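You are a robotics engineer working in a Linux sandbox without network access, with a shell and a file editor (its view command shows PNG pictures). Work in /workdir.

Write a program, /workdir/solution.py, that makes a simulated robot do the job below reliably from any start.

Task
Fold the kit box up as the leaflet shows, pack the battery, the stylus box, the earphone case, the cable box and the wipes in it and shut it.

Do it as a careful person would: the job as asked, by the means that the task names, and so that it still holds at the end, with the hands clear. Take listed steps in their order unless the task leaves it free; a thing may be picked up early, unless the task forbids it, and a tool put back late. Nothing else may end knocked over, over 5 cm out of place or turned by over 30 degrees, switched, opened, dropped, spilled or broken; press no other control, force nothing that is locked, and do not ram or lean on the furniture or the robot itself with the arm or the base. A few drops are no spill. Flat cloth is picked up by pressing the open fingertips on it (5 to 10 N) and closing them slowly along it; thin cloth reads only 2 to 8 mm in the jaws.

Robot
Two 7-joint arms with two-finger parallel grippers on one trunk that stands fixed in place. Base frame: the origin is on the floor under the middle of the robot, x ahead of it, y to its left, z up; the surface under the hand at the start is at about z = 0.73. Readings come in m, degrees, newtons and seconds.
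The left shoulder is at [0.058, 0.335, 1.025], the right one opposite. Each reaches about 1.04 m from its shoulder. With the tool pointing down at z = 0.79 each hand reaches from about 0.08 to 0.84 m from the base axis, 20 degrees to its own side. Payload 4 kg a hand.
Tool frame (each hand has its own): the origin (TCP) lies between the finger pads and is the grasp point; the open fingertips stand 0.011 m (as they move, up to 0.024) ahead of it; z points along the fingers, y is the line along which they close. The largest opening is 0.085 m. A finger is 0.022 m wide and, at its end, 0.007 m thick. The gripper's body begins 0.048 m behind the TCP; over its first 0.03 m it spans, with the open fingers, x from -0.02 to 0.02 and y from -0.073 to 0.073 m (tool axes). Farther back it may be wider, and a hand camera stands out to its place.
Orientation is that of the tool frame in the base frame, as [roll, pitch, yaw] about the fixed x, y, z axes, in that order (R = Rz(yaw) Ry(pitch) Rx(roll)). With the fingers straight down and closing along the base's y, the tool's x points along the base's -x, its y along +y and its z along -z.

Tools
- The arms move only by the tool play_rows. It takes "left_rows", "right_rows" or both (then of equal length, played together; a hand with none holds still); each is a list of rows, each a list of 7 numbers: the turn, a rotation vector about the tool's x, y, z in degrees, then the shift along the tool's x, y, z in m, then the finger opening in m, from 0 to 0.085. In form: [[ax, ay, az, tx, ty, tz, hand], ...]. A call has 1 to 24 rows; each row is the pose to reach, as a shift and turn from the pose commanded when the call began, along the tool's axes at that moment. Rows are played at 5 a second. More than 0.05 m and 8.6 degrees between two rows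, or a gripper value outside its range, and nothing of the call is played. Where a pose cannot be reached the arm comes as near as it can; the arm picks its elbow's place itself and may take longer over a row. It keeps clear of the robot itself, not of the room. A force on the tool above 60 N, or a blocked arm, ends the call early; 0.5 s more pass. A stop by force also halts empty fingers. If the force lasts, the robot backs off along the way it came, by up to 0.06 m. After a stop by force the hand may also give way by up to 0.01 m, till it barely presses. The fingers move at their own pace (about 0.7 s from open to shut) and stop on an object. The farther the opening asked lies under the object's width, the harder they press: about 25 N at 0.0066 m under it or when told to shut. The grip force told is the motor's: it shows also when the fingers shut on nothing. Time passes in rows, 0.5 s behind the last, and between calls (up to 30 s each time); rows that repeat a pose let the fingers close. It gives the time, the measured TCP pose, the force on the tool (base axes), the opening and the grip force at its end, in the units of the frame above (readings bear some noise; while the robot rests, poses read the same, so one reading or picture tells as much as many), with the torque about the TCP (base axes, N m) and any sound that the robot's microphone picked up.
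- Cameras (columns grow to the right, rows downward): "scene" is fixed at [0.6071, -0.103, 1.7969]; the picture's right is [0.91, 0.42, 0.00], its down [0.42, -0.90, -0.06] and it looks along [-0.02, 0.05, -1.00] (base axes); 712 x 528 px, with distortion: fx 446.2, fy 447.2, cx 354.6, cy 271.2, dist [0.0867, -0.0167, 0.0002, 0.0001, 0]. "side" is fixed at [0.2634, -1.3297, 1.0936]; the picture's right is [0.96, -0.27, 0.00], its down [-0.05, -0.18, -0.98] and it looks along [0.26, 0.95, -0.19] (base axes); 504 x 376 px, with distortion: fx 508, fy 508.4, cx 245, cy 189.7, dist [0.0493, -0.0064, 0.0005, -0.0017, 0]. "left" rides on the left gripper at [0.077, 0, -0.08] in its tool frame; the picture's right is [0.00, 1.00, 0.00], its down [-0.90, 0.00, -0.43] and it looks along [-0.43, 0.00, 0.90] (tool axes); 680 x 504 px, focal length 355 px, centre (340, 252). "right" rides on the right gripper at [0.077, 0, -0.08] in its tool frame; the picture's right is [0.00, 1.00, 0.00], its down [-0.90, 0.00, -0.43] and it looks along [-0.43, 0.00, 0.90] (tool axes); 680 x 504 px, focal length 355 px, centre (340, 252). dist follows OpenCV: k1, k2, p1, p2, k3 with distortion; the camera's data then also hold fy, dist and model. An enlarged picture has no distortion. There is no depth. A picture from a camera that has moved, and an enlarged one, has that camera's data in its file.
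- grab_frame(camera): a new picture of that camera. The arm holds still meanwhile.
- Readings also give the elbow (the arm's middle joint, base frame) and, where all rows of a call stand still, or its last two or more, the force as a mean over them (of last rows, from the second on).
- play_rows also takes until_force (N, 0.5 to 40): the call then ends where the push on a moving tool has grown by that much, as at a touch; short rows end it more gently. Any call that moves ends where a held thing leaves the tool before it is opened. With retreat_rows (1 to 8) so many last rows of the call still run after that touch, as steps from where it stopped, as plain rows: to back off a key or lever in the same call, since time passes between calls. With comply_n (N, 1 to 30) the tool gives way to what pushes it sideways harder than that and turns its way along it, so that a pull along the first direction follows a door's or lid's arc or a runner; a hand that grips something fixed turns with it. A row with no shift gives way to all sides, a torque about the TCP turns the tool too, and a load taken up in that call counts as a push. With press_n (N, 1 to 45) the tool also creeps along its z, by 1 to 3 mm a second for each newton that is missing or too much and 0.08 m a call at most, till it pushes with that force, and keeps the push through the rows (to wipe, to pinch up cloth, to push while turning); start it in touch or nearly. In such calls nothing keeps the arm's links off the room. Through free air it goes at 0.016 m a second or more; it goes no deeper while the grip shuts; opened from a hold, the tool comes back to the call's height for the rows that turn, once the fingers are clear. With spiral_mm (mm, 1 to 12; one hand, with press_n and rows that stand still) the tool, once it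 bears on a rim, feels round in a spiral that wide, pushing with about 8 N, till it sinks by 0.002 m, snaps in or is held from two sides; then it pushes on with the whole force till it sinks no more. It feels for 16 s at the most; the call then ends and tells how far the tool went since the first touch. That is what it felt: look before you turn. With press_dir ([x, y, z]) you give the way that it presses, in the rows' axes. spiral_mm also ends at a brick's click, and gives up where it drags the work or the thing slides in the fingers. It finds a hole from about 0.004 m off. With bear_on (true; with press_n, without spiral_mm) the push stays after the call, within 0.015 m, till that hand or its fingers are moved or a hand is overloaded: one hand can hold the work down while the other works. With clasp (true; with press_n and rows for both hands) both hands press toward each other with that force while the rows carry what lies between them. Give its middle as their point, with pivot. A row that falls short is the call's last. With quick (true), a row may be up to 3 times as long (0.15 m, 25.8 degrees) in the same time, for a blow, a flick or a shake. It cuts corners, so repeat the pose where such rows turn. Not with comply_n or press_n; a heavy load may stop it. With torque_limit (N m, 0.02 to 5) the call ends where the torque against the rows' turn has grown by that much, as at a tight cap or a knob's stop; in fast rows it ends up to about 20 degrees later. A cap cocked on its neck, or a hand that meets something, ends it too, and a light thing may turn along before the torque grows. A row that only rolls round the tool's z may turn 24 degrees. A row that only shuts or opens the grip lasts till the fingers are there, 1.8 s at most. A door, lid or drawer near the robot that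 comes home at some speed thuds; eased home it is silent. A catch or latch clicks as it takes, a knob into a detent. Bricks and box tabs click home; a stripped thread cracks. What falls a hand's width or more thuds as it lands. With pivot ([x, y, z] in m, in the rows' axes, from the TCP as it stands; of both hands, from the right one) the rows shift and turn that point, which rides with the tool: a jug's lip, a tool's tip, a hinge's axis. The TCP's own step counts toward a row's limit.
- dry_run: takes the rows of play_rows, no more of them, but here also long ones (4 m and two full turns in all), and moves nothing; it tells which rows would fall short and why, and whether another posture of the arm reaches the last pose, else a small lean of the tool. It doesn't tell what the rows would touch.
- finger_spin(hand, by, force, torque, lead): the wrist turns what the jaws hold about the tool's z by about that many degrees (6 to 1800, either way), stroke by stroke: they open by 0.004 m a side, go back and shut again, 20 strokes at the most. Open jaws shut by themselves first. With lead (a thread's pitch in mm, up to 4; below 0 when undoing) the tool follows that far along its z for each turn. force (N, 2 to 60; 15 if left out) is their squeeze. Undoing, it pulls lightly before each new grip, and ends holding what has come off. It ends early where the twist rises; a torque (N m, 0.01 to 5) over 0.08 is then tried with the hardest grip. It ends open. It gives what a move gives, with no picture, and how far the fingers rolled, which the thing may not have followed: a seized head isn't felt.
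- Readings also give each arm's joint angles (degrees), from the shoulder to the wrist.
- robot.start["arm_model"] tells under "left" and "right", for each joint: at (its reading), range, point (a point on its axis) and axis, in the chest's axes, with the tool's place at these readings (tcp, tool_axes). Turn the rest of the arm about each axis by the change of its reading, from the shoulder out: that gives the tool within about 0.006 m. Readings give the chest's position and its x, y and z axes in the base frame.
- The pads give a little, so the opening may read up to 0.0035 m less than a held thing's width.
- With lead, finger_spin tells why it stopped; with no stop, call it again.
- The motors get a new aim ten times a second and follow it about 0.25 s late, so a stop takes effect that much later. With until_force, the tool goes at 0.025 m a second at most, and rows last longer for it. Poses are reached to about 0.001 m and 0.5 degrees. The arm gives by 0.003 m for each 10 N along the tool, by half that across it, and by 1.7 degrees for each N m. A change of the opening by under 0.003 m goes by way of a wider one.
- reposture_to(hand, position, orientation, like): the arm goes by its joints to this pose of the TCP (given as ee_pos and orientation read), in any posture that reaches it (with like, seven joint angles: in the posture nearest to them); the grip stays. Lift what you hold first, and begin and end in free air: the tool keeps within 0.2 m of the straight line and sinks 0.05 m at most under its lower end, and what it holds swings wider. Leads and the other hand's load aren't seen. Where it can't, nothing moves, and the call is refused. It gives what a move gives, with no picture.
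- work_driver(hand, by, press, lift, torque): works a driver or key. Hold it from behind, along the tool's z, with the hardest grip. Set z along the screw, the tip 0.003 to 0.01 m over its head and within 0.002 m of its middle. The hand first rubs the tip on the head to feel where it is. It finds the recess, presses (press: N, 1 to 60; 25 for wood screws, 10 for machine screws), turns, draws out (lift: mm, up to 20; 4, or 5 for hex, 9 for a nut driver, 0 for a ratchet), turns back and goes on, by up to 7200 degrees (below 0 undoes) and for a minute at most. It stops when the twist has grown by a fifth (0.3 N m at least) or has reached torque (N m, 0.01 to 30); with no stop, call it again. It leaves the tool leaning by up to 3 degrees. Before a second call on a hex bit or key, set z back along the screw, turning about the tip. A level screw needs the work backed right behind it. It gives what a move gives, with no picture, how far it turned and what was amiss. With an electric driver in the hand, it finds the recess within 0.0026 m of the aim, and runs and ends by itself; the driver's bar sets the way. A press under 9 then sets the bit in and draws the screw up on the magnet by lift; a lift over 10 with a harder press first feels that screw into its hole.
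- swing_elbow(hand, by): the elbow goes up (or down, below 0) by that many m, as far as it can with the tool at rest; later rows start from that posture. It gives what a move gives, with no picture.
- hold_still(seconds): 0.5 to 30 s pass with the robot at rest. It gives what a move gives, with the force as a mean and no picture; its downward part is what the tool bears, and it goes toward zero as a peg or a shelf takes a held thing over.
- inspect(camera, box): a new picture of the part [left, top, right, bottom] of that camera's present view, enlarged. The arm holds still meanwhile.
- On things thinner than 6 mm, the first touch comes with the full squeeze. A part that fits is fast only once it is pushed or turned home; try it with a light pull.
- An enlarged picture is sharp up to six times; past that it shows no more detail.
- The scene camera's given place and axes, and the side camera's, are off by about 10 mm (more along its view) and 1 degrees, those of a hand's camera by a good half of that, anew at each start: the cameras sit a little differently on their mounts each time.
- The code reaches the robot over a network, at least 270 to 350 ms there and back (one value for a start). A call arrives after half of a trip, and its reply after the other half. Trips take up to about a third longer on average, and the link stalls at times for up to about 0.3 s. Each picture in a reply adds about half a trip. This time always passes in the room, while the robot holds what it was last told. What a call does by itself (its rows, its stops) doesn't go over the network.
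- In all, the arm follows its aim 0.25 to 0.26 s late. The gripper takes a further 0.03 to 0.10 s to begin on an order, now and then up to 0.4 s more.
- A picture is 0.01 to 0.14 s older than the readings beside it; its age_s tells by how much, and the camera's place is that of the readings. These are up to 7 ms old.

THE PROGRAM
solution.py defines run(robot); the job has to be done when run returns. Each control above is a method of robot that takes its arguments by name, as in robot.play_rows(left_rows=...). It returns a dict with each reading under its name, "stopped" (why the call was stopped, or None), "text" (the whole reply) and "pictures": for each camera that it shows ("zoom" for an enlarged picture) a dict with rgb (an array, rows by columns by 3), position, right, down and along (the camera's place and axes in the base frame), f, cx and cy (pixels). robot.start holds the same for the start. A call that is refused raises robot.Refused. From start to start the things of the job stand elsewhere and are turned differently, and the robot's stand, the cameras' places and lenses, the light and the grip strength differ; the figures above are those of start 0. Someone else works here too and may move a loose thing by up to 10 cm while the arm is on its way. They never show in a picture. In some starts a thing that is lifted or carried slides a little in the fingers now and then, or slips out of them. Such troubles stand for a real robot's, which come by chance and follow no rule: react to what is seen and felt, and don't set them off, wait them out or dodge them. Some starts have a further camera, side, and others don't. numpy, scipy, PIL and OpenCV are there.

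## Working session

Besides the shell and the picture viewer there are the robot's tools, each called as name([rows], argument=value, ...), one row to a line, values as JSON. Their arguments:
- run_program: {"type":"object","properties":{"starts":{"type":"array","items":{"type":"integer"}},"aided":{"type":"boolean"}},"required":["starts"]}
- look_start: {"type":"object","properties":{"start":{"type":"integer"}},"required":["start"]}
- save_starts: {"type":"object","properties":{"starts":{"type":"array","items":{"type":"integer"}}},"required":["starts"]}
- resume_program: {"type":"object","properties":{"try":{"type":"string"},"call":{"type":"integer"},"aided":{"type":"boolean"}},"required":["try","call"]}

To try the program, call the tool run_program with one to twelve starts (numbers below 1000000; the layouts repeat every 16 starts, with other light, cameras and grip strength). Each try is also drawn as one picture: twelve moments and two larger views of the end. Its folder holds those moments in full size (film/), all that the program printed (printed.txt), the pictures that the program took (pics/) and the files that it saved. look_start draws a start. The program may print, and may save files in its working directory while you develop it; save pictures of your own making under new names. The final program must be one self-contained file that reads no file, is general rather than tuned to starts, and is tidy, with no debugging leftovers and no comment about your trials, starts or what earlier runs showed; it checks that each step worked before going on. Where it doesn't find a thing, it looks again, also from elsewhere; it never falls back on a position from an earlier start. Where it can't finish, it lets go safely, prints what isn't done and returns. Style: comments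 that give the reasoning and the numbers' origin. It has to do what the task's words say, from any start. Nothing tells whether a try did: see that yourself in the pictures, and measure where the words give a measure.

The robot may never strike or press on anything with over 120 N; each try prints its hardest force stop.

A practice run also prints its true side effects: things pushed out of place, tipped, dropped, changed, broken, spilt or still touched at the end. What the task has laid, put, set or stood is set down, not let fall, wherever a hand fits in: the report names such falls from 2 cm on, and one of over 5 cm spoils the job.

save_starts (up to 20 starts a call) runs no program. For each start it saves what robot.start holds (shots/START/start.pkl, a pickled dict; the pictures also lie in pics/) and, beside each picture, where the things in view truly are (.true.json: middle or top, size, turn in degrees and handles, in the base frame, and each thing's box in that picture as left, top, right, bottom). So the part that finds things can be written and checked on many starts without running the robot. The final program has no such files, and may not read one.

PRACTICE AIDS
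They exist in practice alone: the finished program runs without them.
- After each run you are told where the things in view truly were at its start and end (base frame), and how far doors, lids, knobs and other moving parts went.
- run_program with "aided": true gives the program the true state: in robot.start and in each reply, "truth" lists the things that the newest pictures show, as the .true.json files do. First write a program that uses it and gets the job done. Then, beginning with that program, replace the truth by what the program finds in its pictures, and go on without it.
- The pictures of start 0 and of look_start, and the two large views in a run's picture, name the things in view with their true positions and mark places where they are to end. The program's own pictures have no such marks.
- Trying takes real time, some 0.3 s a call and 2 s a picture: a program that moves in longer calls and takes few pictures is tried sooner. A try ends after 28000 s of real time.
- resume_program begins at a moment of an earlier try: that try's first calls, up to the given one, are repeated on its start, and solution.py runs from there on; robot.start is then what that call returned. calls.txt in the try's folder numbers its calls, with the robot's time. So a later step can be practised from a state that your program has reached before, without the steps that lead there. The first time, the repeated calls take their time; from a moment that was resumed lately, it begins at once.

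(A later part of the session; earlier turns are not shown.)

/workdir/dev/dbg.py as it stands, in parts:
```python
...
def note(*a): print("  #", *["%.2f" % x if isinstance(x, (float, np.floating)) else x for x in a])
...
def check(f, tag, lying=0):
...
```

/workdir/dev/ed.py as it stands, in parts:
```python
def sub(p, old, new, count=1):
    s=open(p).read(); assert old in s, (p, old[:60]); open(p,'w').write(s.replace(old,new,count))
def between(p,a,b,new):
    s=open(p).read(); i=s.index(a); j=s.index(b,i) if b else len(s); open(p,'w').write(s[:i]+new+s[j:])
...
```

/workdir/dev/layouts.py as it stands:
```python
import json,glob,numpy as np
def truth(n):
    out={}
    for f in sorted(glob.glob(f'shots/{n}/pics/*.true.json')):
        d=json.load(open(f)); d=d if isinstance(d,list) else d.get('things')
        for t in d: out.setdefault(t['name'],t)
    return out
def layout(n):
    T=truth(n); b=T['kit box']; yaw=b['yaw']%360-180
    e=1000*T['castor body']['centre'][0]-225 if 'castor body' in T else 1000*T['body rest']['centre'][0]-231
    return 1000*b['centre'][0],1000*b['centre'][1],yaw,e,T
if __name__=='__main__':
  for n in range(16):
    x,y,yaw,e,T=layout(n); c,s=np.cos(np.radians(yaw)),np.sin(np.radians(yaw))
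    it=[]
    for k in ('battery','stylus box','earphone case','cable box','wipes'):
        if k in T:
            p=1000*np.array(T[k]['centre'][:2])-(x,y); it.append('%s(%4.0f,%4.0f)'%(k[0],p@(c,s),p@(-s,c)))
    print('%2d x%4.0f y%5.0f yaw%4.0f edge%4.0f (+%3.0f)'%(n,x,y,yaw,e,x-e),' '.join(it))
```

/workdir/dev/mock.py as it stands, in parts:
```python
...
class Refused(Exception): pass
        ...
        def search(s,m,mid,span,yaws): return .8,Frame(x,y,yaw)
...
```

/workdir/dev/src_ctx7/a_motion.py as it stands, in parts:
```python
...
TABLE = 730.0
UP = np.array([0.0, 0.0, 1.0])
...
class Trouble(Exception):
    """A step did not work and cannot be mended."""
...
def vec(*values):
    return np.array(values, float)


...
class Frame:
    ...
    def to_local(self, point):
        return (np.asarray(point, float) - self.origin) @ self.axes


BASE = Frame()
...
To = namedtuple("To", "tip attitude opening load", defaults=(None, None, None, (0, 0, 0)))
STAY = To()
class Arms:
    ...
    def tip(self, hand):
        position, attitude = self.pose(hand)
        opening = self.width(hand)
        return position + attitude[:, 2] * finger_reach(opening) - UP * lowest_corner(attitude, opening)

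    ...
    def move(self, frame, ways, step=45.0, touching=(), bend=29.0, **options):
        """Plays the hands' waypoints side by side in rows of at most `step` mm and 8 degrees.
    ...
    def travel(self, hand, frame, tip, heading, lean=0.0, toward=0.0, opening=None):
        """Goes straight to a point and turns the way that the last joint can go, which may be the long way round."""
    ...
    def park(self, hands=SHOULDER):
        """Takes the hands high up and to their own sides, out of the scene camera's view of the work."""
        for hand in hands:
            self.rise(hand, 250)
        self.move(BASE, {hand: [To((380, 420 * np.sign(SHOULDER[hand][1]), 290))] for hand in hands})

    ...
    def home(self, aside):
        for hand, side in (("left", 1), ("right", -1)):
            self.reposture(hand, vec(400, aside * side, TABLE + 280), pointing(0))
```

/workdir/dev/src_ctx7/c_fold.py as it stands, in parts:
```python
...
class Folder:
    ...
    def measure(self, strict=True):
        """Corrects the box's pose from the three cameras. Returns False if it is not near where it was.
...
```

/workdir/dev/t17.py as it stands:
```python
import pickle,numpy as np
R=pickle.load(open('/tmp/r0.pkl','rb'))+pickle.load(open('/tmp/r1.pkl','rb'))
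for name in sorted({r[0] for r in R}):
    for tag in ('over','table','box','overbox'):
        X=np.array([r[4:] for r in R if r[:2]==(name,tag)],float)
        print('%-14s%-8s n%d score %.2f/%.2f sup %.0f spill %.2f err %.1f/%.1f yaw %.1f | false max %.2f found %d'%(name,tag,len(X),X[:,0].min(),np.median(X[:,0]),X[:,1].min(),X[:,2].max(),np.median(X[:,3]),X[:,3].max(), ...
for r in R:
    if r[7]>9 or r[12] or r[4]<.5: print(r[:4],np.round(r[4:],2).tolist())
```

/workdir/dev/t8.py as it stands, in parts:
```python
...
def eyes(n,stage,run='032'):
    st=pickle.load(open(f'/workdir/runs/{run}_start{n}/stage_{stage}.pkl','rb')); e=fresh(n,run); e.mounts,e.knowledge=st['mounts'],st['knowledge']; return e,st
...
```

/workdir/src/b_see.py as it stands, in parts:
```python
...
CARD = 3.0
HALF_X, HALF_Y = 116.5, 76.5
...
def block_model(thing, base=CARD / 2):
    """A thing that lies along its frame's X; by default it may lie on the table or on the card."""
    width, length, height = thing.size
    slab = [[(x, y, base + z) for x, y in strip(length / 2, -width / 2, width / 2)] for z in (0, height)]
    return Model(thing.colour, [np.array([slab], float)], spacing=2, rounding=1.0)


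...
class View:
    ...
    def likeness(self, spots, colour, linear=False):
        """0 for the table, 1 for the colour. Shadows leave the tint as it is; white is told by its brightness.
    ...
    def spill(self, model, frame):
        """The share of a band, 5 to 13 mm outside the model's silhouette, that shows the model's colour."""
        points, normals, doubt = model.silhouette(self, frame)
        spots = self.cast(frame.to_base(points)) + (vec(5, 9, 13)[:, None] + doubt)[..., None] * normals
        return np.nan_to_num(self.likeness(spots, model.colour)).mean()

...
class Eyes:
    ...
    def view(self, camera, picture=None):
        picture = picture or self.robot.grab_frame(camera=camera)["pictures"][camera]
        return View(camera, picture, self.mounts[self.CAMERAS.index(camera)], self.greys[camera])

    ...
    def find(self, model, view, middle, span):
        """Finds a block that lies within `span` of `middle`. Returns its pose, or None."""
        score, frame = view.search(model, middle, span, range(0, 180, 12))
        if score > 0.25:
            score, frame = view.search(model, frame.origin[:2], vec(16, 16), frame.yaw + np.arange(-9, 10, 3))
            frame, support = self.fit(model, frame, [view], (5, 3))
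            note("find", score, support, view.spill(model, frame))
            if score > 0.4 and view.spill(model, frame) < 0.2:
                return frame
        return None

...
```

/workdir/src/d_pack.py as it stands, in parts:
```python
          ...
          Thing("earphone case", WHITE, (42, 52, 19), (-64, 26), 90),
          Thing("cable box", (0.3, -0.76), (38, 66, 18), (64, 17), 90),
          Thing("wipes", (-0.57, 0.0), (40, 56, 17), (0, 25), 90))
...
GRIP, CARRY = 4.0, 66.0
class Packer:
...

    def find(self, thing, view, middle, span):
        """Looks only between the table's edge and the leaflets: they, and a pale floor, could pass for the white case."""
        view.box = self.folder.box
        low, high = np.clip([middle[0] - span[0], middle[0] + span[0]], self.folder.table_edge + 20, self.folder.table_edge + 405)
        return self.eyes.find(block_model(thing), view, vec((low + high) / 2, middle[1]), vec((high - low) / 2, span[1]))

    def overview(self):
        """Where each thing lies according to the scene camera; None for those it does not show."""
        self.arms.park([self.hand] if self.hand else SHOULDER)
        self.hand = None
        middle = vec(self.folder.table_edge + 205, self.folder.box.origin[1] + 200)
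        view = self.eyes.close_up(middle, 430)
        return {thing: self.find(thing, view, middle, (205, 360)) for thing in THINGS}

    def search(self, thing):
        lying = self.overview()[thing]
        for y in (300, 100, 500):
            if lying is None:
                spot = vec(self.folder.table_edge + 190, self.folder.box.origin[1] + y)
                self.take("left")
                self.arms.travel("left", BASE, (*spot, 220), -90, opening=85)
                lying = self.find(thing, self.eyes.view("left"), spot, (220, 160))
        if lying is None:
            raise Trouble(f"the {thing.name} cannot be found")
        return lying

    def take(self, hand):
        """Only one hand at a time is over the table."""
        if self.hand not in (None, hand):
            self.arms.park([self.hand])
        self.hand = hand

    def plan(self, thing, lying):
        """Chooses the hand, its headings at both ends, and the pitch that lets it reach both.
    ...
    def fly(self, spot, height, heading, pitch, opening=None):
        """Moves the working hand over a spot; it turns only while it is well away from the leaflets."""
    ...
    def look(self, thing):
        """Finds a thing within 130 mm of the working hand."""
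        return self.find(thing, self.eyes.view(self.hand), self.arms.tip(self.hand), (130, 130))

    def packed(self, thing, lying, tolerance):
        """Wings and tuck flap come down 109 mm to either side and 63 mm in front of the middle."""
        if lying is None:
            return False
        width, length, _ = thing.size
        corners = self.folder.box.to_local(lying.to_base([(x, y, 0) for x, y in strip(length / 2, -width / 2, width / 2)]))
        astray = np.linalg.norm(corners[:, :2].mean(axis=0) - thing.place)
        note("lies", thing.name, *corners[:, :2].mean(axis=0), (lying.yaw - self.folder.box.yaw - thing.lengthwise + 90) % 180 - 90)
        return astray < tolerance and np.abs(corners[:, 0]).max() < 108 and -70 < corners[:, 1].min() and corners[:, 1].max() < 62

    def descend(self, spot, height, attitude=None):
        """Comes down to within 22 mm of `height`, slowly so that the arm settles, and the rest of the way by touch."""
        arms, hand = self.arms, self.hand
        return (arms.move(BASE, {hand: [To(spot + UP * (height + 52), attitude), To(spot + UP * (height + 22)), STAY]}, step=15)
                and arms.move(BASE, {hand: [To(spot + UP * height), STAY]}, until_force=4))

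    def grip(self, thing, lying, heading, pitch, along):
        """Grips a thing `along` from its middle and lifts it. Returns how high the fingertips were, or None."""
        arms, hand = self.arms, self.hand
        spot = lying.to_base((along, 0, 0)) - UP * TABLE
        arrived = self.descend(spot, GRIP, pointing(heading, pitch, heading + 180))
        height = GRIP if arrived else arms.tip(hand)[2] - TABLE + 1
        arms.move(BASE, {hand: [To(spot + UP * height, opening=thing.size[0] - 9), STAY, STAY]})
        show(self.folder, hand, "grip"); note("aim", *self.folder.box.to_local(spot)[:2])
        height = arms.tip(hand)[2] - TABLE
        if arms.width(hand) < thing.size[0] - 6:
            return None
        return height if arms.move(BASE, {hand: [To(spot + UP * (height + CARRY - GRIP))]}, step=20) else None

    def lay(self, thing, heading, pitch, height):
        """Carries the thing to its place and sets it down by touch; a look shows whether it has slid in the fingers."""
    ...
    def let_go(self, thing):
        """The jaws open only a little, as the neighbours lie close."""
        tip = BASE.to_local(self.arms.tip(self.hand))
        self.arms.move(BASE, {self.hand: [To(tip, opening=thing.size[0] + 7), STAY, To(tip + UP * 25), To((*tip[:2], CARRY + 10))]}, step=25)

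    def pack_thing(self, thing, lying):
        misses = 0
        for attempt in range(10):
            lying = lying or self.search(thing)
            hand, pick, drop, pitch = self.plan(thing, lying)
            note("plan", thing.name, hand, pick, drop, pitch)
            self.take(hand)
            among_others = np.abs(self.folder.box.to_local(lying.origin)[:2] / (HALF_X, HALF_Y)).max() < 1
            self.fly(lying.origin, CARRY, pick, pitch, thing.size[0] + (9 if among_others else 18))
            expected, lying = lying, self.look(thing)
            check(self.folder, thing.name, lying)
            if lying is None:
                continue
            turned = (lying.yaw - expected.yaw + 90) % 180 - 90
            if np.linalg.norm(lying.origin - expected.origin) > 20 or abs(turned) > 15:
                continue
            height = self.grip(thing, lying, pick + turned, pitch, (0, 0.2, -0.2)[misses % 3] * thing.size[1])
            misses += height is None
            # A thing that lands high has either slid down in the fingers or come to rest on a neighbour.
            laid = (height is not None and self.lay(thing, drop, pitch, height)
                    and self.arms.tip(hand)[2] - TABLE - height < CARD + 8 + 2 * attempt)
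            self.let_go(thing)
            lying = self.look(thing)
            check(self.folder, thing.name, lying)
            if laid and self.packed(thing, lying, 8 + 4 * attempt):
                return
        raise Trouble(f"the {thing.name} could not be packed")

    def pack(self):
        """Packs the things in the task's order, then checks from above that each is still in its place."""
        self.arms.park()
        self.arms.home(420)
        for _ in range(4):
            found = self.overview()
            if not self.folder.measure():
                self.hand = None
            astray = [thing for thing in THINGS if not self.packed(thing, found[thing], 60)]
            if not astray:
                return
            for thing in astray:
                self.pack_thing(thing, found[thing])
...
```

View /workdir/tmp.png

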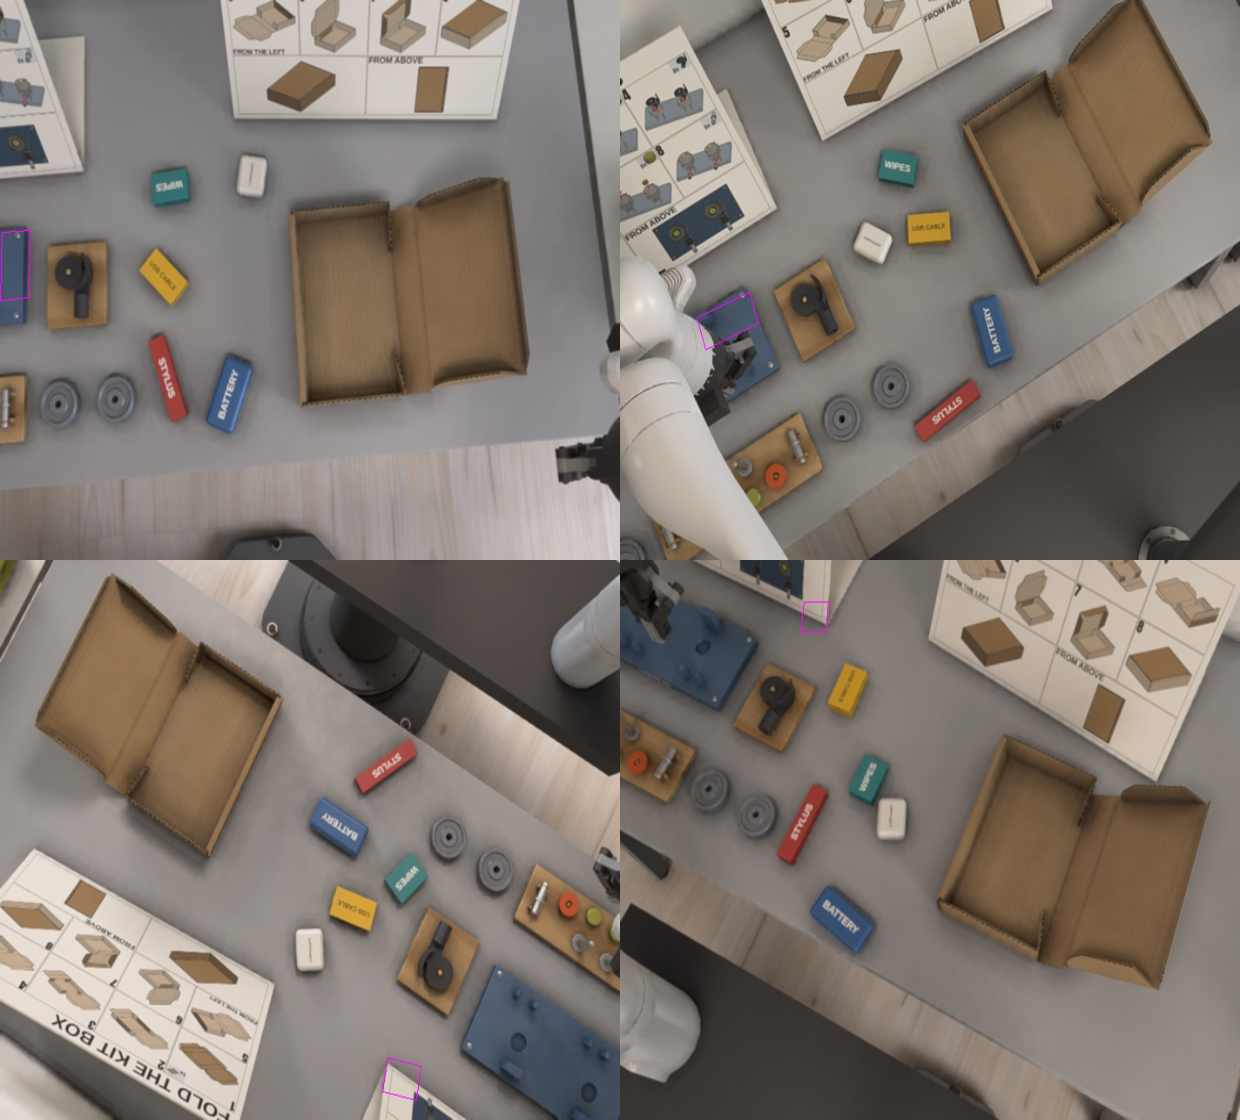

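```bash
cd /workdir/dev; cat ed.py; python3 - <<'E'
from ed import *
sub(D,'(0.3, -0.76)','(0.33, -0.93)')
sub(B,'if score > 0.4 and view.spill(model, frame) < 0.2:','if score > 0.52 and view.spill(model, frame) < 0.13:')
between(D,'    def find(self, thing, view, middle, span):','    def overview(self):','''    def find(self, thing, view, middle, span):
        """Looks only in the clear part of the table.

        Past it lie a pale floor, the leaflets (410 mm from the edge) and another job's blue jig (490 mm from the box),
        which could pass for the white case or the battery.
        """
        view.box, edge = self.folder.box, self.folder.table_edge
        low, high = np.clip([middle[:2] - span, middle[:2] + span], (edge + 20, -1000), (edge + 400, view.box.origin[1] + 465))
        lying = self.eyes.find(block_model(thing), view, (low + high) / 2, (high - low) / 2)
        return lying if lying and lying.origin[0] < edge + 405 else None

''')
E
git -C /workdir status >/dev/null 2>&1; sed -n 20,35p ../src/d_pack.py; export OMP_NUM_THREADS=1; (python3 t16.py 0 & python3 t16.py 1; wait); python3 t17.py
```

```text
def sub(p, old, new, count=1):
    s=open(p).read(); assert old in s, (p, old[:60]); open(p,'w').write(s.replace(old,new,count))
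def between(p,a,b,new):
    s=open(p).read(); i=s.index(a); j=s.index(b,i) if b else len(s); open(p,'w').write(s[:i]+new+s[j:])
A,B,C,D,E=['/workdir/src/'+n for n in ('a_motion.py','b_see.py','c_fold.py','d_pack.py','e_main.py')]
        self.folder, self.arms, self.eyes = folder, folder.arms, folder.eyes
        self.hand = None

    def find(self, thing, view, middle, span):
        """Looks only in the clear part of the table.

        Past it lie a pale floor, the leaflets (410 mm from the edge) and another job's blue jig (490 mm from the box),
        which could pass for the white case or the battery.
        """
        view.box, edge = self.folder.box, self.folder.table_edge
        low, high = np.clip([middle[:2] - span, middle[:2] + span], (edge + 20, -1000), (edge + 400, view.box.origin[1] + 465))
        lying = self.eyes.find(block_model(thing), view, (low + high) / 2, (high - low) / 2)
        return lying if lying and lying.origin[0] < edge + 405 else None

    def overview(self):
        """Where each thing lies according to the scene camera; None for those it does not show."""
battery       over     n24 score 0.85/0.89 sup 53 spill 0.00 err 0.9/2.2 yaw 0.9 | false max 0.51 found 0
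battery       table    n23 score 0.82/0.85 sup 50 spill 0.00 err 2.9/5.2 yaw 1.2 | false max 0.00 found 0
battery       box      n23 score 0.70/0.81 sup 43 spill 0.00 err 1.6/4.9 yaw 0.9 | false max 0.00 found 0
battery       overbox  n18 score 0.81/0.85 sup 32 spill 0.00 err 3.7/7.7 yaw 0.9 | false max 0.51 found 0
cable box     over     n24 score 0.85/0.94 sup 62 spill 0.00 err 1.0/2.6 yaw 0.7 | false max 0.00 found 0
cable box     table    n16 score 0.59/0.85 sup 37 spill 0.00 err 1.7/3.2 yaw 0.8 | false max 0.00 found 0
cable box     box      n16 score 0.83/0.85 sup 28 spill 0.10 err 1.8/3.1 yaw 0.8 | false max 0.00 found 0
cable box     overbox  n15 score 0.65/0.88 sup 58 spill 0.07 err 2.6/5.8 yaw 0.7 | false max 0.00 found 0
earphone case over     n24 score 0.75/0.82 sup 28 spill 0.00 err 1.1/15.1 yaw 7.7 | false max 0.64 found 0
earphone case table    n17 score 0.64/0.74 sup 57 spill 0.05 err 2.4/15.5 yaw 7.5 | false max 0.34 found 0
earphone case box      n17 score 0.82/0.88 sup 36 spill 0.00 err 3.2/6.3 yaw 1.3 | false max 0.55 found 0
earphone case overbox  n16 score 0.83/0.88 sup 42 spill 0.00 err 3.3/5.3 yaw 1.2 | false max 0.62 found 0
stylus box    over     n24 score 0.75/0.82 sup 19 spill 0.00 err 0.9/2.2 yaw 0.5 | false max 0.00 found 0
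stylus box    table    n18 score 0.77/0.83 sup 18 spill 0.00 err 1.3/3.9 yaw 0.6 | false max 0.00 found 0
stylus box    box      n18 score 0.63/0.72 sup 24 spill 0.01 err 1.5/3.4 yaw 0.5 | false max 0.00 found 0
stylus box    overbox  n16 score 0.74/0.81 sup 0 spill 0.01 err 2.8/7.8 yaw 0.8 | false max 0.00 found 0
wipes         over     n24 score 0.75/0.82 sup 47 spill 0.00 err 1.1/13.0 yaw 9.4 | false max 0.00 found 0
wipes         table    n15 score 0.59/0.84 sup 41 spill 0.00 err 1.4/13.1 yaw 9.7 | false max 0.00 found 0
wipes         box      n15 score 0.78/0.81 sup 31 spill 0.00 err 1.5/4.3 yaw 0.7 | false max 0.00 found 0
wipes         overbox  n15 score 0.72/0.78 sup 53 spill 0.00 err 2.5/4.7 yaw 1.1 | false max 0.00 found 0
('wipes', 'over', '038', 30) [0.81, 46.8, 0.0, 12.98, 9.42, 0.0, 0.0, 0.0, 0.0]
('wipes', 'table', '038', 30) [0.59, 41.24, 0.0, 13.1, 9.71, 0.0, 0.0, 0.0, 0.0]
('earphone case', 'over', '042', 27) [0.78, 60.99, 0.0, 15.13, 7.75, 0.53, 9.15, 0.28, 0.0]
('earphone case', 'table', '042', 27) [0.84, 64.47, 0.02, 15.54, 7.54, 0.0, 0.0, 0.0, 0.0]
```

```bash
cd /workdir/dev; python3 - <<'E'
from ed import *
sub(D,'(0.33, -0.93)','(0.3, -0.8)')
sub(B,'return np.nan_to_num(self.likeness(spots, model.colour)).mean()','return np.mean(np.nan_to_num(self.likeness(spots, model.colour)) ** 2)')
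E
export OMP_NUM_THREADS=1; (python3 t16.py 0 & python3 t16.py 1; wait); python3 t17.py; cd ..; grep -h "# shut" runs/04[0-2]*/log.txt; sed -n '/== pack/,/== shut/p' runs/042_start138/log.txt | head -70
```

```text
battery       over     n24 score 0.85/0.89 sup 53 spill 0.00 err 0.9/2.2 yaw 0.9 | false max 0.51 found 0
battery       table    n23 score 0.82/0.85 sup 50 spill 0.00 err 2.9/5.2 yaw 1.2 | false max 0.00 found 0
battery       box      n23 score 0.70/0.81 sup 43 spill 0.00 err 1.6/4.9 yaw 0.9 | false max 0.00 found 0
battery       overbox  n18 score 0.81/0.85 sup 32 spill 0.00 err 3.7/7.7 yaw 0.9 | false max 0.51 found 0
cable box     over     n24 score 0.96/0.97 sup 62 spill 0.00 err 1.1/2.6 yaw 0.7 | false max 0.00 found 0
cable box     table    n16 score 0.78/0.96 sup 39 spill 0.00 err 1.7/2.9 yaw 0.8 | false max 0.00 found 0
cable box     box      n16 score 0.74/0.81 sup 28 spill 0.06 err 1.8/2.9 yaw 0.8 | false max 0.00 found 0
cable box     overbox  n15 score 0.69/0.81 sup 47 spill 0.05 err 2.6/5.8 yaw 0.8 | false max 0.00 found 0
earphone case over     n24 score 0.75/0.82 sup 28 spill 0.00 err 1.1/15.1 yaw 7.7 | false max 0.64 found 0
earphone case table    n17 score 0.64/0.74 sup 57 spill 0.01 err 2.4/15.5 yaw 7.5 | false max 0.34 found 0
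earphone case box      n17 score 0.82/0.88 sup 36 spill 0.00 err 3.2/6.3 yaw 1.3 | false max 0.55 found 1
earphone case overbox  n16 score 0.83/0.88 sup 42 spill 0.00 err 3.3/5.3 yaw 1.2 | false max 0.62 found 0
stylus box    over     n24 score 0.75/0.82 sup 19 spill 0.00 err 0.9/2.2 yaw 0.5 | false max 0.00 found 0
stylus box    table    n18 score 0.77/0.83 sup 18 spill 0.00 err 1.3/3.9 yaw 0.6 | false max 0.00 found 0
stylus box    box      n18 score 0.63/0.72 sup 24 spill 0.00 err 1.5/3.4 yaw 0.5 | false max 0.00 found 0
stylus box    overbox  n16 score 0.74/0.81 sup 0 spill 0.00 err 2.8/7.8 yaw 0.8 | false max 0.00 found 0
wipes         over     n24 score 0.75/0.82 sup 47 spill 0.00 err 1.1/13.0 yaw 9.4 | false max 0.00 found 0
wipes         table    n15 score 0.59/0.84 sup 41 spill 0.00 err 1.4/13.1 yaw 9.7 | false max 0.00 found 0
wipes         box      n15 score 0.78/0.81 sup 31 spill 0.00 err 1.5/4.3 yaw 0.7 | false max 0.00 found 0
wipes         overbox  n15 score 0.72/0.78 sup 53 spill 0.00 err 2.5/4.7 yaw 1.1 | false max 0.00 found 0
('earphone case', 'box', '034', 26) [0.89, 45.86, 0.0, 1.87, 0.13, 0.55, 4.5, 0.09, 1.0]
('wipes', 'over', '038', 30) [0.81, 46.8, 0.0, 12.98, 9.42, 0.0, 0.0, 0.0, 0.0]
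('wipes', 'table', '038', 30) [0.59, 41.24, 0.0, 13.1, 9.71, 0.0, 0.0, 0.0, 0.0]
('earphone case', 'over', '042', 27) [0.78, 60.99, 0.0, 15.13, 7.75, 0.53, 9.15, 0.24, 0.0]
('earphone case', 'table', '042', 27) [0.84, 64.47, 0.0, 15.54, 7.54, 0.0, 0.0, 0.0, 0.0]
  # shut 776.32 0.00 0.00 0.00 0.62 -2.35
  # shut 587.37 0.00 0.00 0.00 0.36 0.87
  # shut 667.48 0.00 0.00 0.00 0.92 -1.01
  # shut 874.89 0.00 0.00 0.00 -0.65 1.25
  # shut 773.26 0.00 0.00 0.00 -0.65 -0.22
  # shut 682.45 0.00 0.00 0.00 -1.62 3.75
  # shut 638.40 0.00 0.00 0.00 -0.66 -2.27
== pack the things t378
  # find 0.58 41.79
  # find 0.76 35.85
  # find 0.83 59.89
  # find 0.97 118.16
  # find 0.75 68.01
  # measure 153.91 0.00 -1.85 -0.51 -0.20
     measured err [-0.7  0.5] 0.1 at [478. -87.] -0.1
  # lies battery -99.55 240.14 -10.17
  # lies stylus box -102.29 321.06 10.60
  # lies earphone case -0.99 253.05 72.21
  # lies cable box 106.30 362.96 -68.91
  # lies wipes 129.20 226.38 61.91
  # plan battery left -10.28 -0.10 0
  # find 0.55 62.13
     battery err [-2.4  1. ] 0.3 z 0.739 tilt 0
grip l [-97.3 239.7   4.7] F [0.5 1.  0.1] w43.9  t410
  # aim -97.80 239.35
  # held 206.14 0.36 0.00 -0.38
down l [-55.8 -31.5   7.3] F [ 0.5 -0.9  0.8] w43.9 stopped in row 2 (left hand):  t418
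  # find 0.33 67.91
     battery none z 0.742 tilt 0
  # find 0.53 70.44
  # find 0.75 35.07
  # find 0.83 59.62
  # find 0.97 118.12
  # find 0.75 67.96
  # plan battery left -0.56 -0.10 0
  # find 0.35 71.79
     battery err [-1.2  0.3] 0.5 z 0.742 tilt 0
grip l [-57.9 -30.9  27.3] F [ 0.5 -0.5  0. ] w35.2  t439
  # aim -57.45 -31.93
  # find 0.32 67.41
     battery none z 0.742 tilt 0
  # find 0.53 69.78
  # find 0.75 35.09
  # find 0.83 59.64
  # find 0.97 118.11
  # find 0.75 67.91
  # plan battery left -0.58 -0.10 0
  # find 0.36 70.47
     battery err [-1.5  0.4] 0.5 z 0.742 tilt 0
grip l [-38.8 -31.5   3.9] F [ 0.5 -0.4 -0.9] w44.0  t461
  # aim -39.54 -32.09
  # held 14.16 -4.28 -0.53 -0.03
down l [-52.  -29.9   3. ] F [-0.8 -0.1 -0.8] w44.0  t468
  # find 0.30 50.34
     battery none z 0.742 tilt 0
  # find 0.48 37.70
  # find 0.75 35.18
  # find 0.83 59.63
  # find 0.97 118.08
  # find 0.75 67.97
  # plan battery left -179.88 -180.10 0
  # find 0.64 38.20
     battery err [-16.1  -1.4] -0.1 z 0.742 tilt 0
grip l [-38.2 -28.8   3.8] F [-0.4 -0.   0.2] w44.2  t490
  # aim -37.98 -29.17
  # held 9.57 -4.62 -0.62 0.87
down l [-60.6 -33.   26. ] F [-0.2 -0.1 -0.4] w44.2 stopped in row 1 (left hand):  t497
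  # find 0.55 28.62
     battery err [4.8 4.5] -9.2 z 0.767 tilt 36
  # plan battery left -170.82 -180.10 0
  # find 0.42 32.80
     battery err [ -6.3 -19.6] -88.1 z 0.767 tilt 36
  # plan battery left -91.90 -180.10 0
  # find 0.67 62.24
     battery err [  4.9 -11.6] 4.8 z 0.764 tilt 31
  # plan battery left -4.77 -0.10 0
  # find 0.54 38.35
```

```bash
cd /workdir; for d in runs/03[2-9]_* runs/04[0-2]_*; do [ -f $d/log.txt ] || continue; s=$(sed -n '/== pack/,/== shut/p' $d/log.txt); [ -z "$s" ] && continue; echo "$d plans $(echo "$s" | grep -c '# plan') stops $(echo "$s" | grep -c '^STOP') downs $(echo "$s" | grep '^down' | sed 's/.*\[ *[-0-9.]* *[-0-9.]* *\([-0-9.]*\) *\] F.*/\1/' | tr '\n' ' ')"; done; grep -h -B3 -A14 "^STOP" <(for d in runs/03[2-9]_* runs/04[0-2]_*; do sed -n '/== pack/,/== shut/p' $d/log.txt; done) | cut -c1-150 | grep -v "# find" | head -120
```

```text
runs/032_start12 plans 15 stops 2 downs 7.1 4.1 13.5 5.7 7.3 6.3 
runs/032_start4 plans 6 stops 0 downs 9.9 8.3 3.4 8.1 5.6 6.4 
runs/034_start16 plans 5 stops 0 downs 3.8 6. 4.8 7.4 8.5 
runs/034_start17 plans 5 stops 0 downs 3.5 14.6 6.4 5.7 7.9 
runs/034_start19 plans 2 stops 0 downs 3. 
runs/034_start21 plans 6 stops 0 downs 2.9 5.4 6.4 6.6 5.6 6.2 
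runs/034_start26 plans 5 stops 0 downs 8.2 6.8 5.9 4.8 5.7 
runs/034_start29 plans 5 stops 0 downs 5.5 6.3 14.4 6. 5.8 
runs/038_start18 plans 5 stops 0 downs 5.9 5.7 6.6 6.3 5.4 
runs/038_start25 plans 5 stops 0 downs 13. 7. 10.5 4.7 7.7 
runs/038_start30 plans 5 stops 0 downs 6.1 4.7 6.4 4.9 5.4 
runs/038_start31 plans 5 stops 0 downs 7.4 5.8 6.3 6.7 7.5 
runs/042_start109 plans 5 stops 0 downs 5.2 5.9 14.1 5.4 8.1 
runs/042_start122 plans 5 stops 0 downs 7.4 5.9 9.1 4.9 6.7 
runs/042_start124 plans 12 stops 0 downs 4.5 6.4 7. 
runs/042_start138 plans 10 stops 0 downs 7.3 3. 26. 31.1 
runs/042_start19 plans 5 stops 0 downs 6.2 6.3 5.7 7.6 5.9 
runs/042_start20 plans 7 stops 0 downs 26.9 4.6 2.8 6. 5.1 6.7 10.6 
runs/042_start21 plans 6 stops 0 downs 8.3 4.8 7.4 5.8 5.4 7.3 
runs/042_start22 plans 9 stops 0 downs 6.4 5.1 5.4 6.7 6.4 
runs/042_start23 plans 5 stops 0 downs 6. 6. 5.6 6.5 6.9 
runs/042_start24 plans 5 stops 0 downs 6.3 7.1 6.6 5.9 7.3 
runs/042_start27 plans 5 stops 0 downs 7.4 6.4 5.7 7.7 6.8 
runs/042_start28 plans 5 stops 0 downs 7. 4.1 6.4 6.4 5.5 
     battery err [-1.5  1. ] -0.0 z 0.739 tilt 0
grip r [-94.4 188.7   9.9] F [-0.4  0.4 -0.5] w44.0  t382
STOP stopped in row 1 (right hand): the held thing left the tool; the commanded pose is now the measured one
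     battery err [-1.1  0. ] -0.3 z 0.739 tilt 0
  # plan battery right -24.73 0.64 0
     battery err [-1.1  0.9] -0.2 z 0.739 tilt 0
grip r [-98.9 192.7   5.9] F [0.1 0.5 0.6] w44.1  t398
  # held 194.82 0.75 -0.41 0.18
down r [-57.7 -28.7   7.1] F [-0.6  0.3 -1.4] w44.1  t407
     battery err [-0.3  0. ] 0.1 z 0.742 tilt 0
  # lies battery -57.97 -28.51 0.29
  # plan stylus box right 18.14 0.64 0
     stylus box err [-0.6 -0.2] -0.1 z 0.738 tilt 0
--
     cable box err [0.9 0.6] 0.2 z 0.739 tilt 0
grip r [ 54.8 279.3  12.8] F [-0.5  0.1 -0.9] w37.8  t599
STOP stopped in row 6 (right hand): the held thing left the tool; the commanded pose is now the measured one
     cable box none z 0.739 tilt 0
  # plan cable box right 48.92 90.64 0
     cable box err [-0.3 -0.8] 0.2 z 0.739 tilt 0
grip r [ 53.7 278.1   6.7] F [ 0.3  0.5 -0.3] w38.1  t625
  # held 182.78 -4.89 -0.08 -0.04
down r [60.6 28.5  7.3] F [ 0.2 -0.8 -0.2] w38.1  t634
     cable box err [0.5 1.6] -0.0 z 0.742 tilt 0
```

```bash
cd /workdir; for d in 042_start20 042_start109 034_start17 038_start25 042_start21; do echo "## $d"; sed -n '/== pack/,/== shut/p' runs/$d/log.txt | grep -v "# find" | sed -n '9,200p' | grep -v "# aim" | cut -c1-130 | head -36; done
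```

```text
## 042_start20
  # plan battery left -190.84 -179.29 0
     battery err [ 3.9 -1.4] -0.3 z 0.739 tilt 0
grip l [-138.   169.5    4.2] F [-0.5  0.1 -0.1] w44.1  t417
  # held 211.95 -1.39 -1.80 -0.34
down l [-57.2 -32.5  26.9] F [ 0.5 -0.6 -1.6] w44.1 stopped in row 1 (left hand):  t424
     battery err [ 1.1 -1.8] 0.0 z 0.742 tilt 0
  # plan battery left -0.00 0.71 0
     battery err [-0.3 -1.5] -0.0 z 0.742 tilt 0
grip l [-54.  -33.5   4.9] F [-0.7 -0.3  0.5] w44.4  t438
  # held 226.94 -1.21 0.99 -0.04
down l [-55.4 -35.9   4.6] F [ 0.1 -0.  -1.1] w44.4  t445
     battery none z 0.742 tilt 0
  # plan battery left 0.81 0.71 0
     battery err [ 0.4 -0.9] 0.2 z 0.742 tilt 0
grip l [-54.5 -36.8   4.7] F [-0.4 -0.4 -0.5] w44.2  t466
  # held 219.04 -2.67 0.95 0.34
down l [-53.6 -34.4   2.8] F [-0.1  0.  -0.4] w44.2  t474
     battery err [ 0.5 -1.1] -0.0 z 0.742 tilt 0
  # lies battery -52.75 -33.86 0.33
  # plan stylus box left 95.10 0.71 4
     stylus box err [ 0.3 -2.3] 0.1 z 0.738 tilt 0
grip l [-191.4  276.     3.5] F [-0.2  0.   0.4] w23.7  t486
  # held 81.20 -0.78 1.45 0.35
down l [ 47.6 -41.8   6. ] F [-0.2  0.1  1.5] w23.7 stopped in row 2 (left hand):  t496
     stylus box err [ 0.8 -1.3] -0.0 z 0.741 tilt 0
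  # lies stylus box 45.89 -40.84 0.32
  # plan earphone case left -143.33 -89.29 0
     earphone case err [ 2.2 -0.3] 0.4 z 0.739 tilt 0
grip l [ 56.3 273.6   4.7] F [ 0.8 -0.9  0.4] w42.1  t510
  # held 136.34 -5.20 -2.48 3.08
down l [-60.5  20.7   5.1] F [0.3 0.4 0.1] w42.1 stopped in row 2 (left hand):  t518
     earphone case err [1.  4.4] 0.6 z 0.742 tilt 0
  # lies earphone case -61.60 19.76 -0.34
  # plan cable box left -114.71 -89.29 0
     cable box err [1.6 0.5] -0.2 z 0.739 tilt 0
grip l [ 30.6 187.7   4.3] F [0.  1.1 0. ] w37.8  t530
## 042_start109
  # plan battery left -3.68 0.19 0
     battery err [-2.9 -0.9] -0.2 z 0.739 tilt 0
grip l [-115.5  186.4    3.5] F [-0.2  0.2 -0.6] w44.0  t402
  # held 181.34 -1.33 1.80 0.15
down l [-55.4 -33.8   5.2] F [ 0.5 -0.4  0.2] w44.0 stopped in row 2 (left hand):  t410
     battery err [ 0.3 -1.8] -0.3 z 0.742 tilt 0
  # lies battery -57.36 -32.31 0.16
  # plan stylus box right 15.42 0.19 0
     stylus box err [-0.3  0.3] -0.4 z 0.738 tilt 0
grip r [-51.1 279.    3.8] F [-0.1 -0.3  0.5] w23.7  t431
  # held 93.12 -1.88 -1.64 0.04
down r [ 49.1 -38.4   5.9] F [ 0.5 -0.2  0.7] w23.7 stopped in row 2 (right hand): t439
     stylus box err [0.9 0.7] -0.2 z 0.741 tilt 0
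  # lies stylus box 47.06 -39.14 -0.00
  # plan earphone case left -92.76 -89.81 0
     earphone case err [0.7 0.4] 0.3 z 0.739 tilt 0
grip l [ 67.3 218.1  12.7] F [-0.4 -0.4 -0.2] w41.9  t459
  # held 170.13 -2.64 -1.54 1.58
down l [-62.7  23.9  14.1] F [-0.8  0.2 -0.3] w41.9  t467
     earphone case err [0.3 2.9] 0.4 z 0.742 tilt 0
  # lies earphone case -63.21 20.00 0.37
  # plan cable box left -21.30 -89.81 4
     cable box err [-0.8 -1.3] -0.5 z 0.739 tilt 0
grip l [151.9 323.5   4.4] F [-0.  -0.1 -0.1] w38.2  t479
  # held 175.45 -1.02 -0.46 0.18
down l [65.2 15.8  5.4] F [ 0.3  0.1 -0.2] w38.2  t488
     cable box err [ 0.5 -2.2] -0.4 z 0.742 tilt 0
  # lies cable box 64.64 16.70 0.24
  # plan wipes left -63.81 -89.81 0
     wipes err [-0.8  0.1] 0.0 z 0.738 tilt 0
grip l [137.4 193.3   5.7] F [ 0.3  0.4 -0.8] w40.0  t500
  # held 200.57 -2.94 0.08 0.27
down l [ 0.7 21.5  8.1] F [-0.1  1.2 -0.2] w40.0  t508
     wipes err [ 0.4 -2.3] -0.5 z 0.741 tilt 0
  # lies wipes 0.69 24.02 0.34
  # measure 103.92 0.00 -0.07 0.05 0.02
## 034_start17
  # plan battery left -24.50 0.37 8
     battery err [-3.3  0.5] 0.5 z 0.739 tilt 0
grip l [-84.7 252.6   3.4] F [ 0.3 -0.2 -1.6] w44.0  t399
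  # held 225.04 -1.06 1.58 0.10
down l [-54.3 -32.9   3.5] F [ 0.9 -1.   2.3] w44.0  t407
     battery err [-1.2 -1.4] -0.4 z 0.742 tilt 0
  # lies battery -54.98 -31.52 0.07
  # plan stylus box right 89.94 0.37 0
     stylus box err [0.4 0.1] 0.1 z 0.738 tilt 0
grip r [-154.3  373.9   11.5] F [ 0.5 -0.7 -0.5] w23.6  t429
  # held 82.08 0.09 -0.99 -0.02
down r [ 47.8 -38.6  14.6] F [-0.6  0.2  0.8] w23.6 stopped in row 2 (right hand): t438
     stylus box err [1.1 0.5] -0.4 z 0.741 tilt 0
  # lies stylus box 46.68 -39.05 0.00
  # plan earphone case left -5.37 -89.63 0
     earphone case err [-3.1 -0.6] -0.4 z 0.739 tilt 0
grip l [ 26.6 217.3   5.4] F [ 0.   0.1 -0.4] w42.0  t456
  # held 0.00 -0.00 -0.33 -0.26
down l [-64.7  25.9   6.4] F [-0.2  0.3 -0.2] w42.0  t465
     earphone case err [0.4 2.4] -3.1 z 0.742 tilt 0
  # lies earphone case -65.18 24.72 2.71
  # plan cable box right -6.95 -89.63 0
     cable box err [-0.1  1.2] -0.1 z 0.739 tilt 0
grip r [-20.4 334.1   4.6] F [ 0.1 -0.3 -0.5] w38.2  t485
  # held 174.70 -0.40 0.30 0.40
down r [61.7 16.1  5.7] F [0.8 0.5 0.3] w38.2 stopped in row 2 (right hand): t494
     cable box err [ 0.4 -1.3] 0.3 z 0.742 tilt 0
  # lies cable box 61.69 16.62 0.33
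  # plan wipes left -92.29 -89.63 4
     wipes err [-0.4  0.8] 0.2 z 0.738 tilt 0
grip l [126.9 209.6   5.7] F [-0.3  1.2 -0.5] w40.0  t512
  # held 211.49 -0.94 0.04 -0.04
down l [ 0.2 26.2  7.9] F [ 0.3 -0.   1. ] w40.0 stopped in row 2 (left hand):  t522
     wipes err [-0.  -1.9] -0.7 z 0.741 tilt 0
  # lies wipes 0.22 28.63 0.31
  # measure 257.47 0.00 -2.26 -0.41 0.08
## 038_start25
  # plan battery left -181.89 -178.55 0
     battery err [2.3 1. ] -0.3 z 0.739 tilt 0
grip l [-57.6 202.4   5. ] F [ 0.3 -0.   1. ] w43.9  t466
  # held -0.00 0.00 0.84 -0.14
down l [-55.9 -30.8  13. ] F [-1.1  0.4  0.8] w43.9 stopped in row 1 (left hand):  t473
     battery err [-0.7 -0.4] -0.1 z 0.742 tilt 0
  # lies battery -53.52 -30.81 -0.32
  # plan stylus box left -183.44 -178.55 0
     stylus box err [0.8 0.6] 0.6 z 0.738 tilt 0
grip l [-105.8  270.4    4. ] F [-0.4  0.5  0.1] w23.6  t486
  # held 95.93 -1.05 0.52 0.22
down l [ 47.6 -39.    7. ] F [ 0.5  0.4 -1. ] w23.6 stopped in row 2 (left hand):  t494
     stylus box err [-1.8  0.3] 0.4 z 0.741 tilt 0
  # lies stylus box 49.42 -39.08 0.19
  # plan earphone case left -56.00 -88.55 0
     earphone case err [-2.1  2.4] -0.1 z 0.739 tilt 0
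grip l [ 81.  211.9   5.2] F [-1.2  0.4 -0.7] w42.2  t508
  # held -0.00 0.03 -0.64 2.70
down l [-63.8  26.6  10.5] F [-0.2  0.2  0.6] w42.2 stopped in row 2 (left hand):  t516
     earphone case err [0.4 2.7] -2.7 z 0.742 tilt 0
  # lies earphone case -64.17 27.40 2.23
  # plan cable box left 16.92 91.45 0
     cable box err [-2.9  0.8] 0.2 z 0.739 tilt 0
grip l [ 17.2 345.6   3.8] F [-0.4  0.1 -0.7] w38.0  t528
  # held 160.75 -4.70 -1.02 -0.35
down l [63.5 21.3  4.7] F [ 0.7  0.3 -0.4] w38.0 stopped in row 2 (left hand):  t537
     cable box err [-1.2  2. ] -0.1 z 0.742 tilt 0
  # lies cable box 64.32 18.82 -0.31
  # plan wipes left -159.00 -88.55 0
     wipes err [0.6 1. ] -0.2 z 0.738 tilt 0
grip l [202.3 187.8   4.7] F [ 0.2 -0.7  0.5] w39.8  t556
  # held 205.37 1.09 0.10 -0.73
down l [ 1.6 25.   7.7] F [ 1.  -0.3  0.6] w39.8 stopped in row 2 (left hand):  t566
     wipes err [-0.7 -1.3] 0.2 z 0.741 tilt 0
  # lies wipes 1.98 26.72 -0.66
  # measure 109.40 0.00 0.00 0.08 -0.01
## 042_start21
  # plan battery left -89.59 0.10 0
     battery err [-0.9  2.2] 0.5 z 0.739 tilt 0
grip l [-20.4 234.8   6.1] F [-0.8 -0.1  0.2] w43.8  t425
  # held 199.63 -3.14 -1.12 -0.63
down l [-54.8 -30.7   8.3] F [ 0.2 -0.   1.6] w43.8 stopped in row 2 (left hand):  t435
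     battery none z 0.742 tilt 0
  # plan battery left -180.55 -179.90 0
     battery err [-0.5  0.5] 0.6 z 0.742 tilt 0
grip l [-58.9 -31.6   4.7] F [-0.3  0.6  0.6] w43.8  t460
  # held 242.31 -2.97 1.28 -0.35
down l [-60.  -29.8   4.8] F [ 0.5  0.2 -1.1] w43.8  t467
     battery err [-1.1  0.8] 0.1 z 0.742 tilt 0
  # lies battery -59.73 -30.92 -0.21
  # plan stylus box left -29.63 0.10 0
     stylus box err [-0.3  0.5] -0.4 z 0.738 tilt 0
grip l [-127.6  264.8    4.8] F [ 0.4 -1.5 -0.9] w23.7  t482
  # held 53.54 -1.24 -1.20 -0.16
down l [ 49.3 -36.1   7.4] F [-1.2 -0.4 -0.4] w23.7 stopped in row 2 (left hand):  t491
     stylus box err [1.5 0.6] 0.0 z 0.741 tilt 0
  # lies stylus box 47.66 -36.91 -0.15
  # plan earphone case left -148.51 -89.90 0
     earphone case err [0.2 1.9] 0.2 z 0.739 tilt 0
grip l [141.4 272.5   4.5] F [-0.1 -0.6 -0.1] w42.0  t507
  # held 125.58 -0.99 -0.99 2.64
down l [-62.3  24.    5.8] F [-0.5  0.1  0. ] w42.0 stopped in row 2 (left hand):  t517
     earphone case err [-0.4  3.4] 0.1 z 0.742 tilt 0
  # lies earphone case -62.37 21.43 -0.24
  # plan cable box left -78.98 -89.90 0
     cable box err [-0.7  1.3] -0.1 z 0.739 tilt 0
grip l [ 63.  305.3   5. ] F [-0.1  0.  -1.1] w37.9  t528
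  # held 163.04 -6.23 0.93 0.11
down l [62.4 13.2  5.4] F [ 1.4 -1.4  0.5] w37.9 stopped in row 2 (left hand):  t537
     cable box err [-1.1 -1.3] -0.3 z 0.742 tilt 0
  # lies cable box 63.28 17.93 0.15
  # plan wipes left -20.47 -89.90 0
     wipes err [-1.1  1.1] 0.2 z 0.738 tilt 0
```

```bash
cd /workdir/dev; python3 - <<'E'
from ed import *
between(D,'    def search(self, thing):','    def take(self, hand):','''    def search(self, thing):
        """Looks for a thing with the scene camera, and then all along the table with the left hand's."""
        lying = self.overview()[thing]
        for y in (280, 20, 400):
            if lying is None:
                spot = vec(self.folder.table_edge + 190, self.folder.box.origin[1] + y)
                self.take("left")
                self.arms.travel("left", BASE, (*spot, 240), -90, opening=85)
                lying = self.find(thing, self.eyes.view("left"), spot, (220, 160))
        return lying

''')
between(D,'    def descend(self, spot, height, attitude=None):','    def grip(self','''    def descend(self, spot, height, attitude=None):
        """Comes down to within 22 mm of `height`, slowly so that the arm settles, and the rest of the way by touch.

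        A light touch may be no more than a jolt or a springy ear, so it only counts if a firmer push meets it too.
        """
        arms, hand = self.arms, self.hand
        return (arms.move(BASE, {hand: [To(spot + UP * (height + 52), attitude), To(spot + UP * (height + 22)), STAY]}, step=15)
                and any(arms.move(BASE, {hand: [To(spot + UP * height), STAY]}, until_force=force) for force in (4, 8)))

''')
between(D,'    def pack_thing(self, thing, lying):',None,'''    def pack_thing(self, thing, lying):
        """Packs a thing; if it has been moved, slips or lands badly, it is found and gripped anew."""
        misses = 0
        for attempt in range(10):
            lying = lying or self.search(thing)
            if lying is None:
                raise Trouble(f"the {thing.name} cannot be found")
            hand, pick, drop, pitch = self.plan(thing, lying)
            note("plan", thing.name, hand, pick, drop, pitch)
            self.take(hand)
            among_others = np.abs(self.folder.box.to_local(lying.origin)[:2] / (HALF_X, HALF_Y)).max() < 1
            self.fly(lying.origin, CARRY, pick, pitch, thing.size[0] + (9 if among_others else 18))
            expected, lying = lying, self.look(thing)
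            check(self.folder, thing.name, lying)
            if lying is None:
                continue
            turned = (lying.yaw - expected.yaw + 90) % 180 - 90
            if np.linalg.norm(lying.origin - expected.origin) > 20 or abs(turned) > 15:
                continue
            height = self.grip(thing, lying, pick + turned, pitch, (0, 0.2, -0.2)[misses % 3] * thing.size[1])
            misses += height is None
            # A thing that lands high has either slid down in the fingers or come to rest on a neighbour.
            laid = (height is not None and self.lay(thing, drop, pitch, height)
                    and self.arms.tip(hand)[2] - TABLE - height < CARD + 8 + 2 * attempt)
            self.let_go(thing)
            lying = self.look(thing) or self.search(thing)
            check(self.folder, thing.name, lying)
            # What was felt to land in its place, and shows nowhere else, lies there in the shade.
            if laid and (lying is None or self.packed(thing, lying, 10 + 4 * attempt)):
                return
        raise Trouble(f"the {thing.name} could not be packed")

    def pack(self):
        """Packs the things in the task's order, then checks from above that none has left its place."""
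        self.arms.park()
        self.arms.home(420)
        for done in range(4):
            found = self.overview()
            self.folder.measure()
            astray = [thing for thing, lying in found.items() if not (self.packed(thing, lying, 60) if lying else done)]
            if not astray:
                return
            for thing in astray:
                self.pack_thing(thing, found[thing])
        raise Trouble("not all things stay in the box")
''')
sub(D,'''        if lying is None:
            return False
        width, length, _ = thing.size
''','''        width, length, _ = thing.size
''')
E
cd ..; dev/mk full; timeout 500 python3 dev/mock.py 2>&1 | tail -15
```

```text
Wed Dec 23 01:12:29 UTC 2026
1 The box is folded, packed and shut. 450s crease the lid close 4
2 The box is folded, packed and shut. 446s crease the lid close 9
3 The box is folded, packed and shut. 442s crease the lid close 9
4 The box is folded, packed and shut. 430s crease the lid close 9
5 The box is folded, packed and shut. 421s crease the lid close 10
6 The box is folded, packed and shut. 421s crease the lid close 9
7 The box is folded, packed and shut. 420s crease the lid close 9
8 The box is folded, packed and shut. 421s crease the lid close 9
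9 The box is folded, packed and shut. 426s crease the lid close 10
10 The box is folded, packed and shut. 426s crease the lid close 10
11 The box is folded, packed and shut. 423s crease the lid close 9
12 The box is folded, packed and shut. 445s pack the thing left lean 20
13 The box is folded, packed and shut. 436s crease the lid close 10
14 The box is folded, packed and shut. 439s crease the lid close 10
15 The box is folded, packed and shut. 421s crease the lid close 9
```

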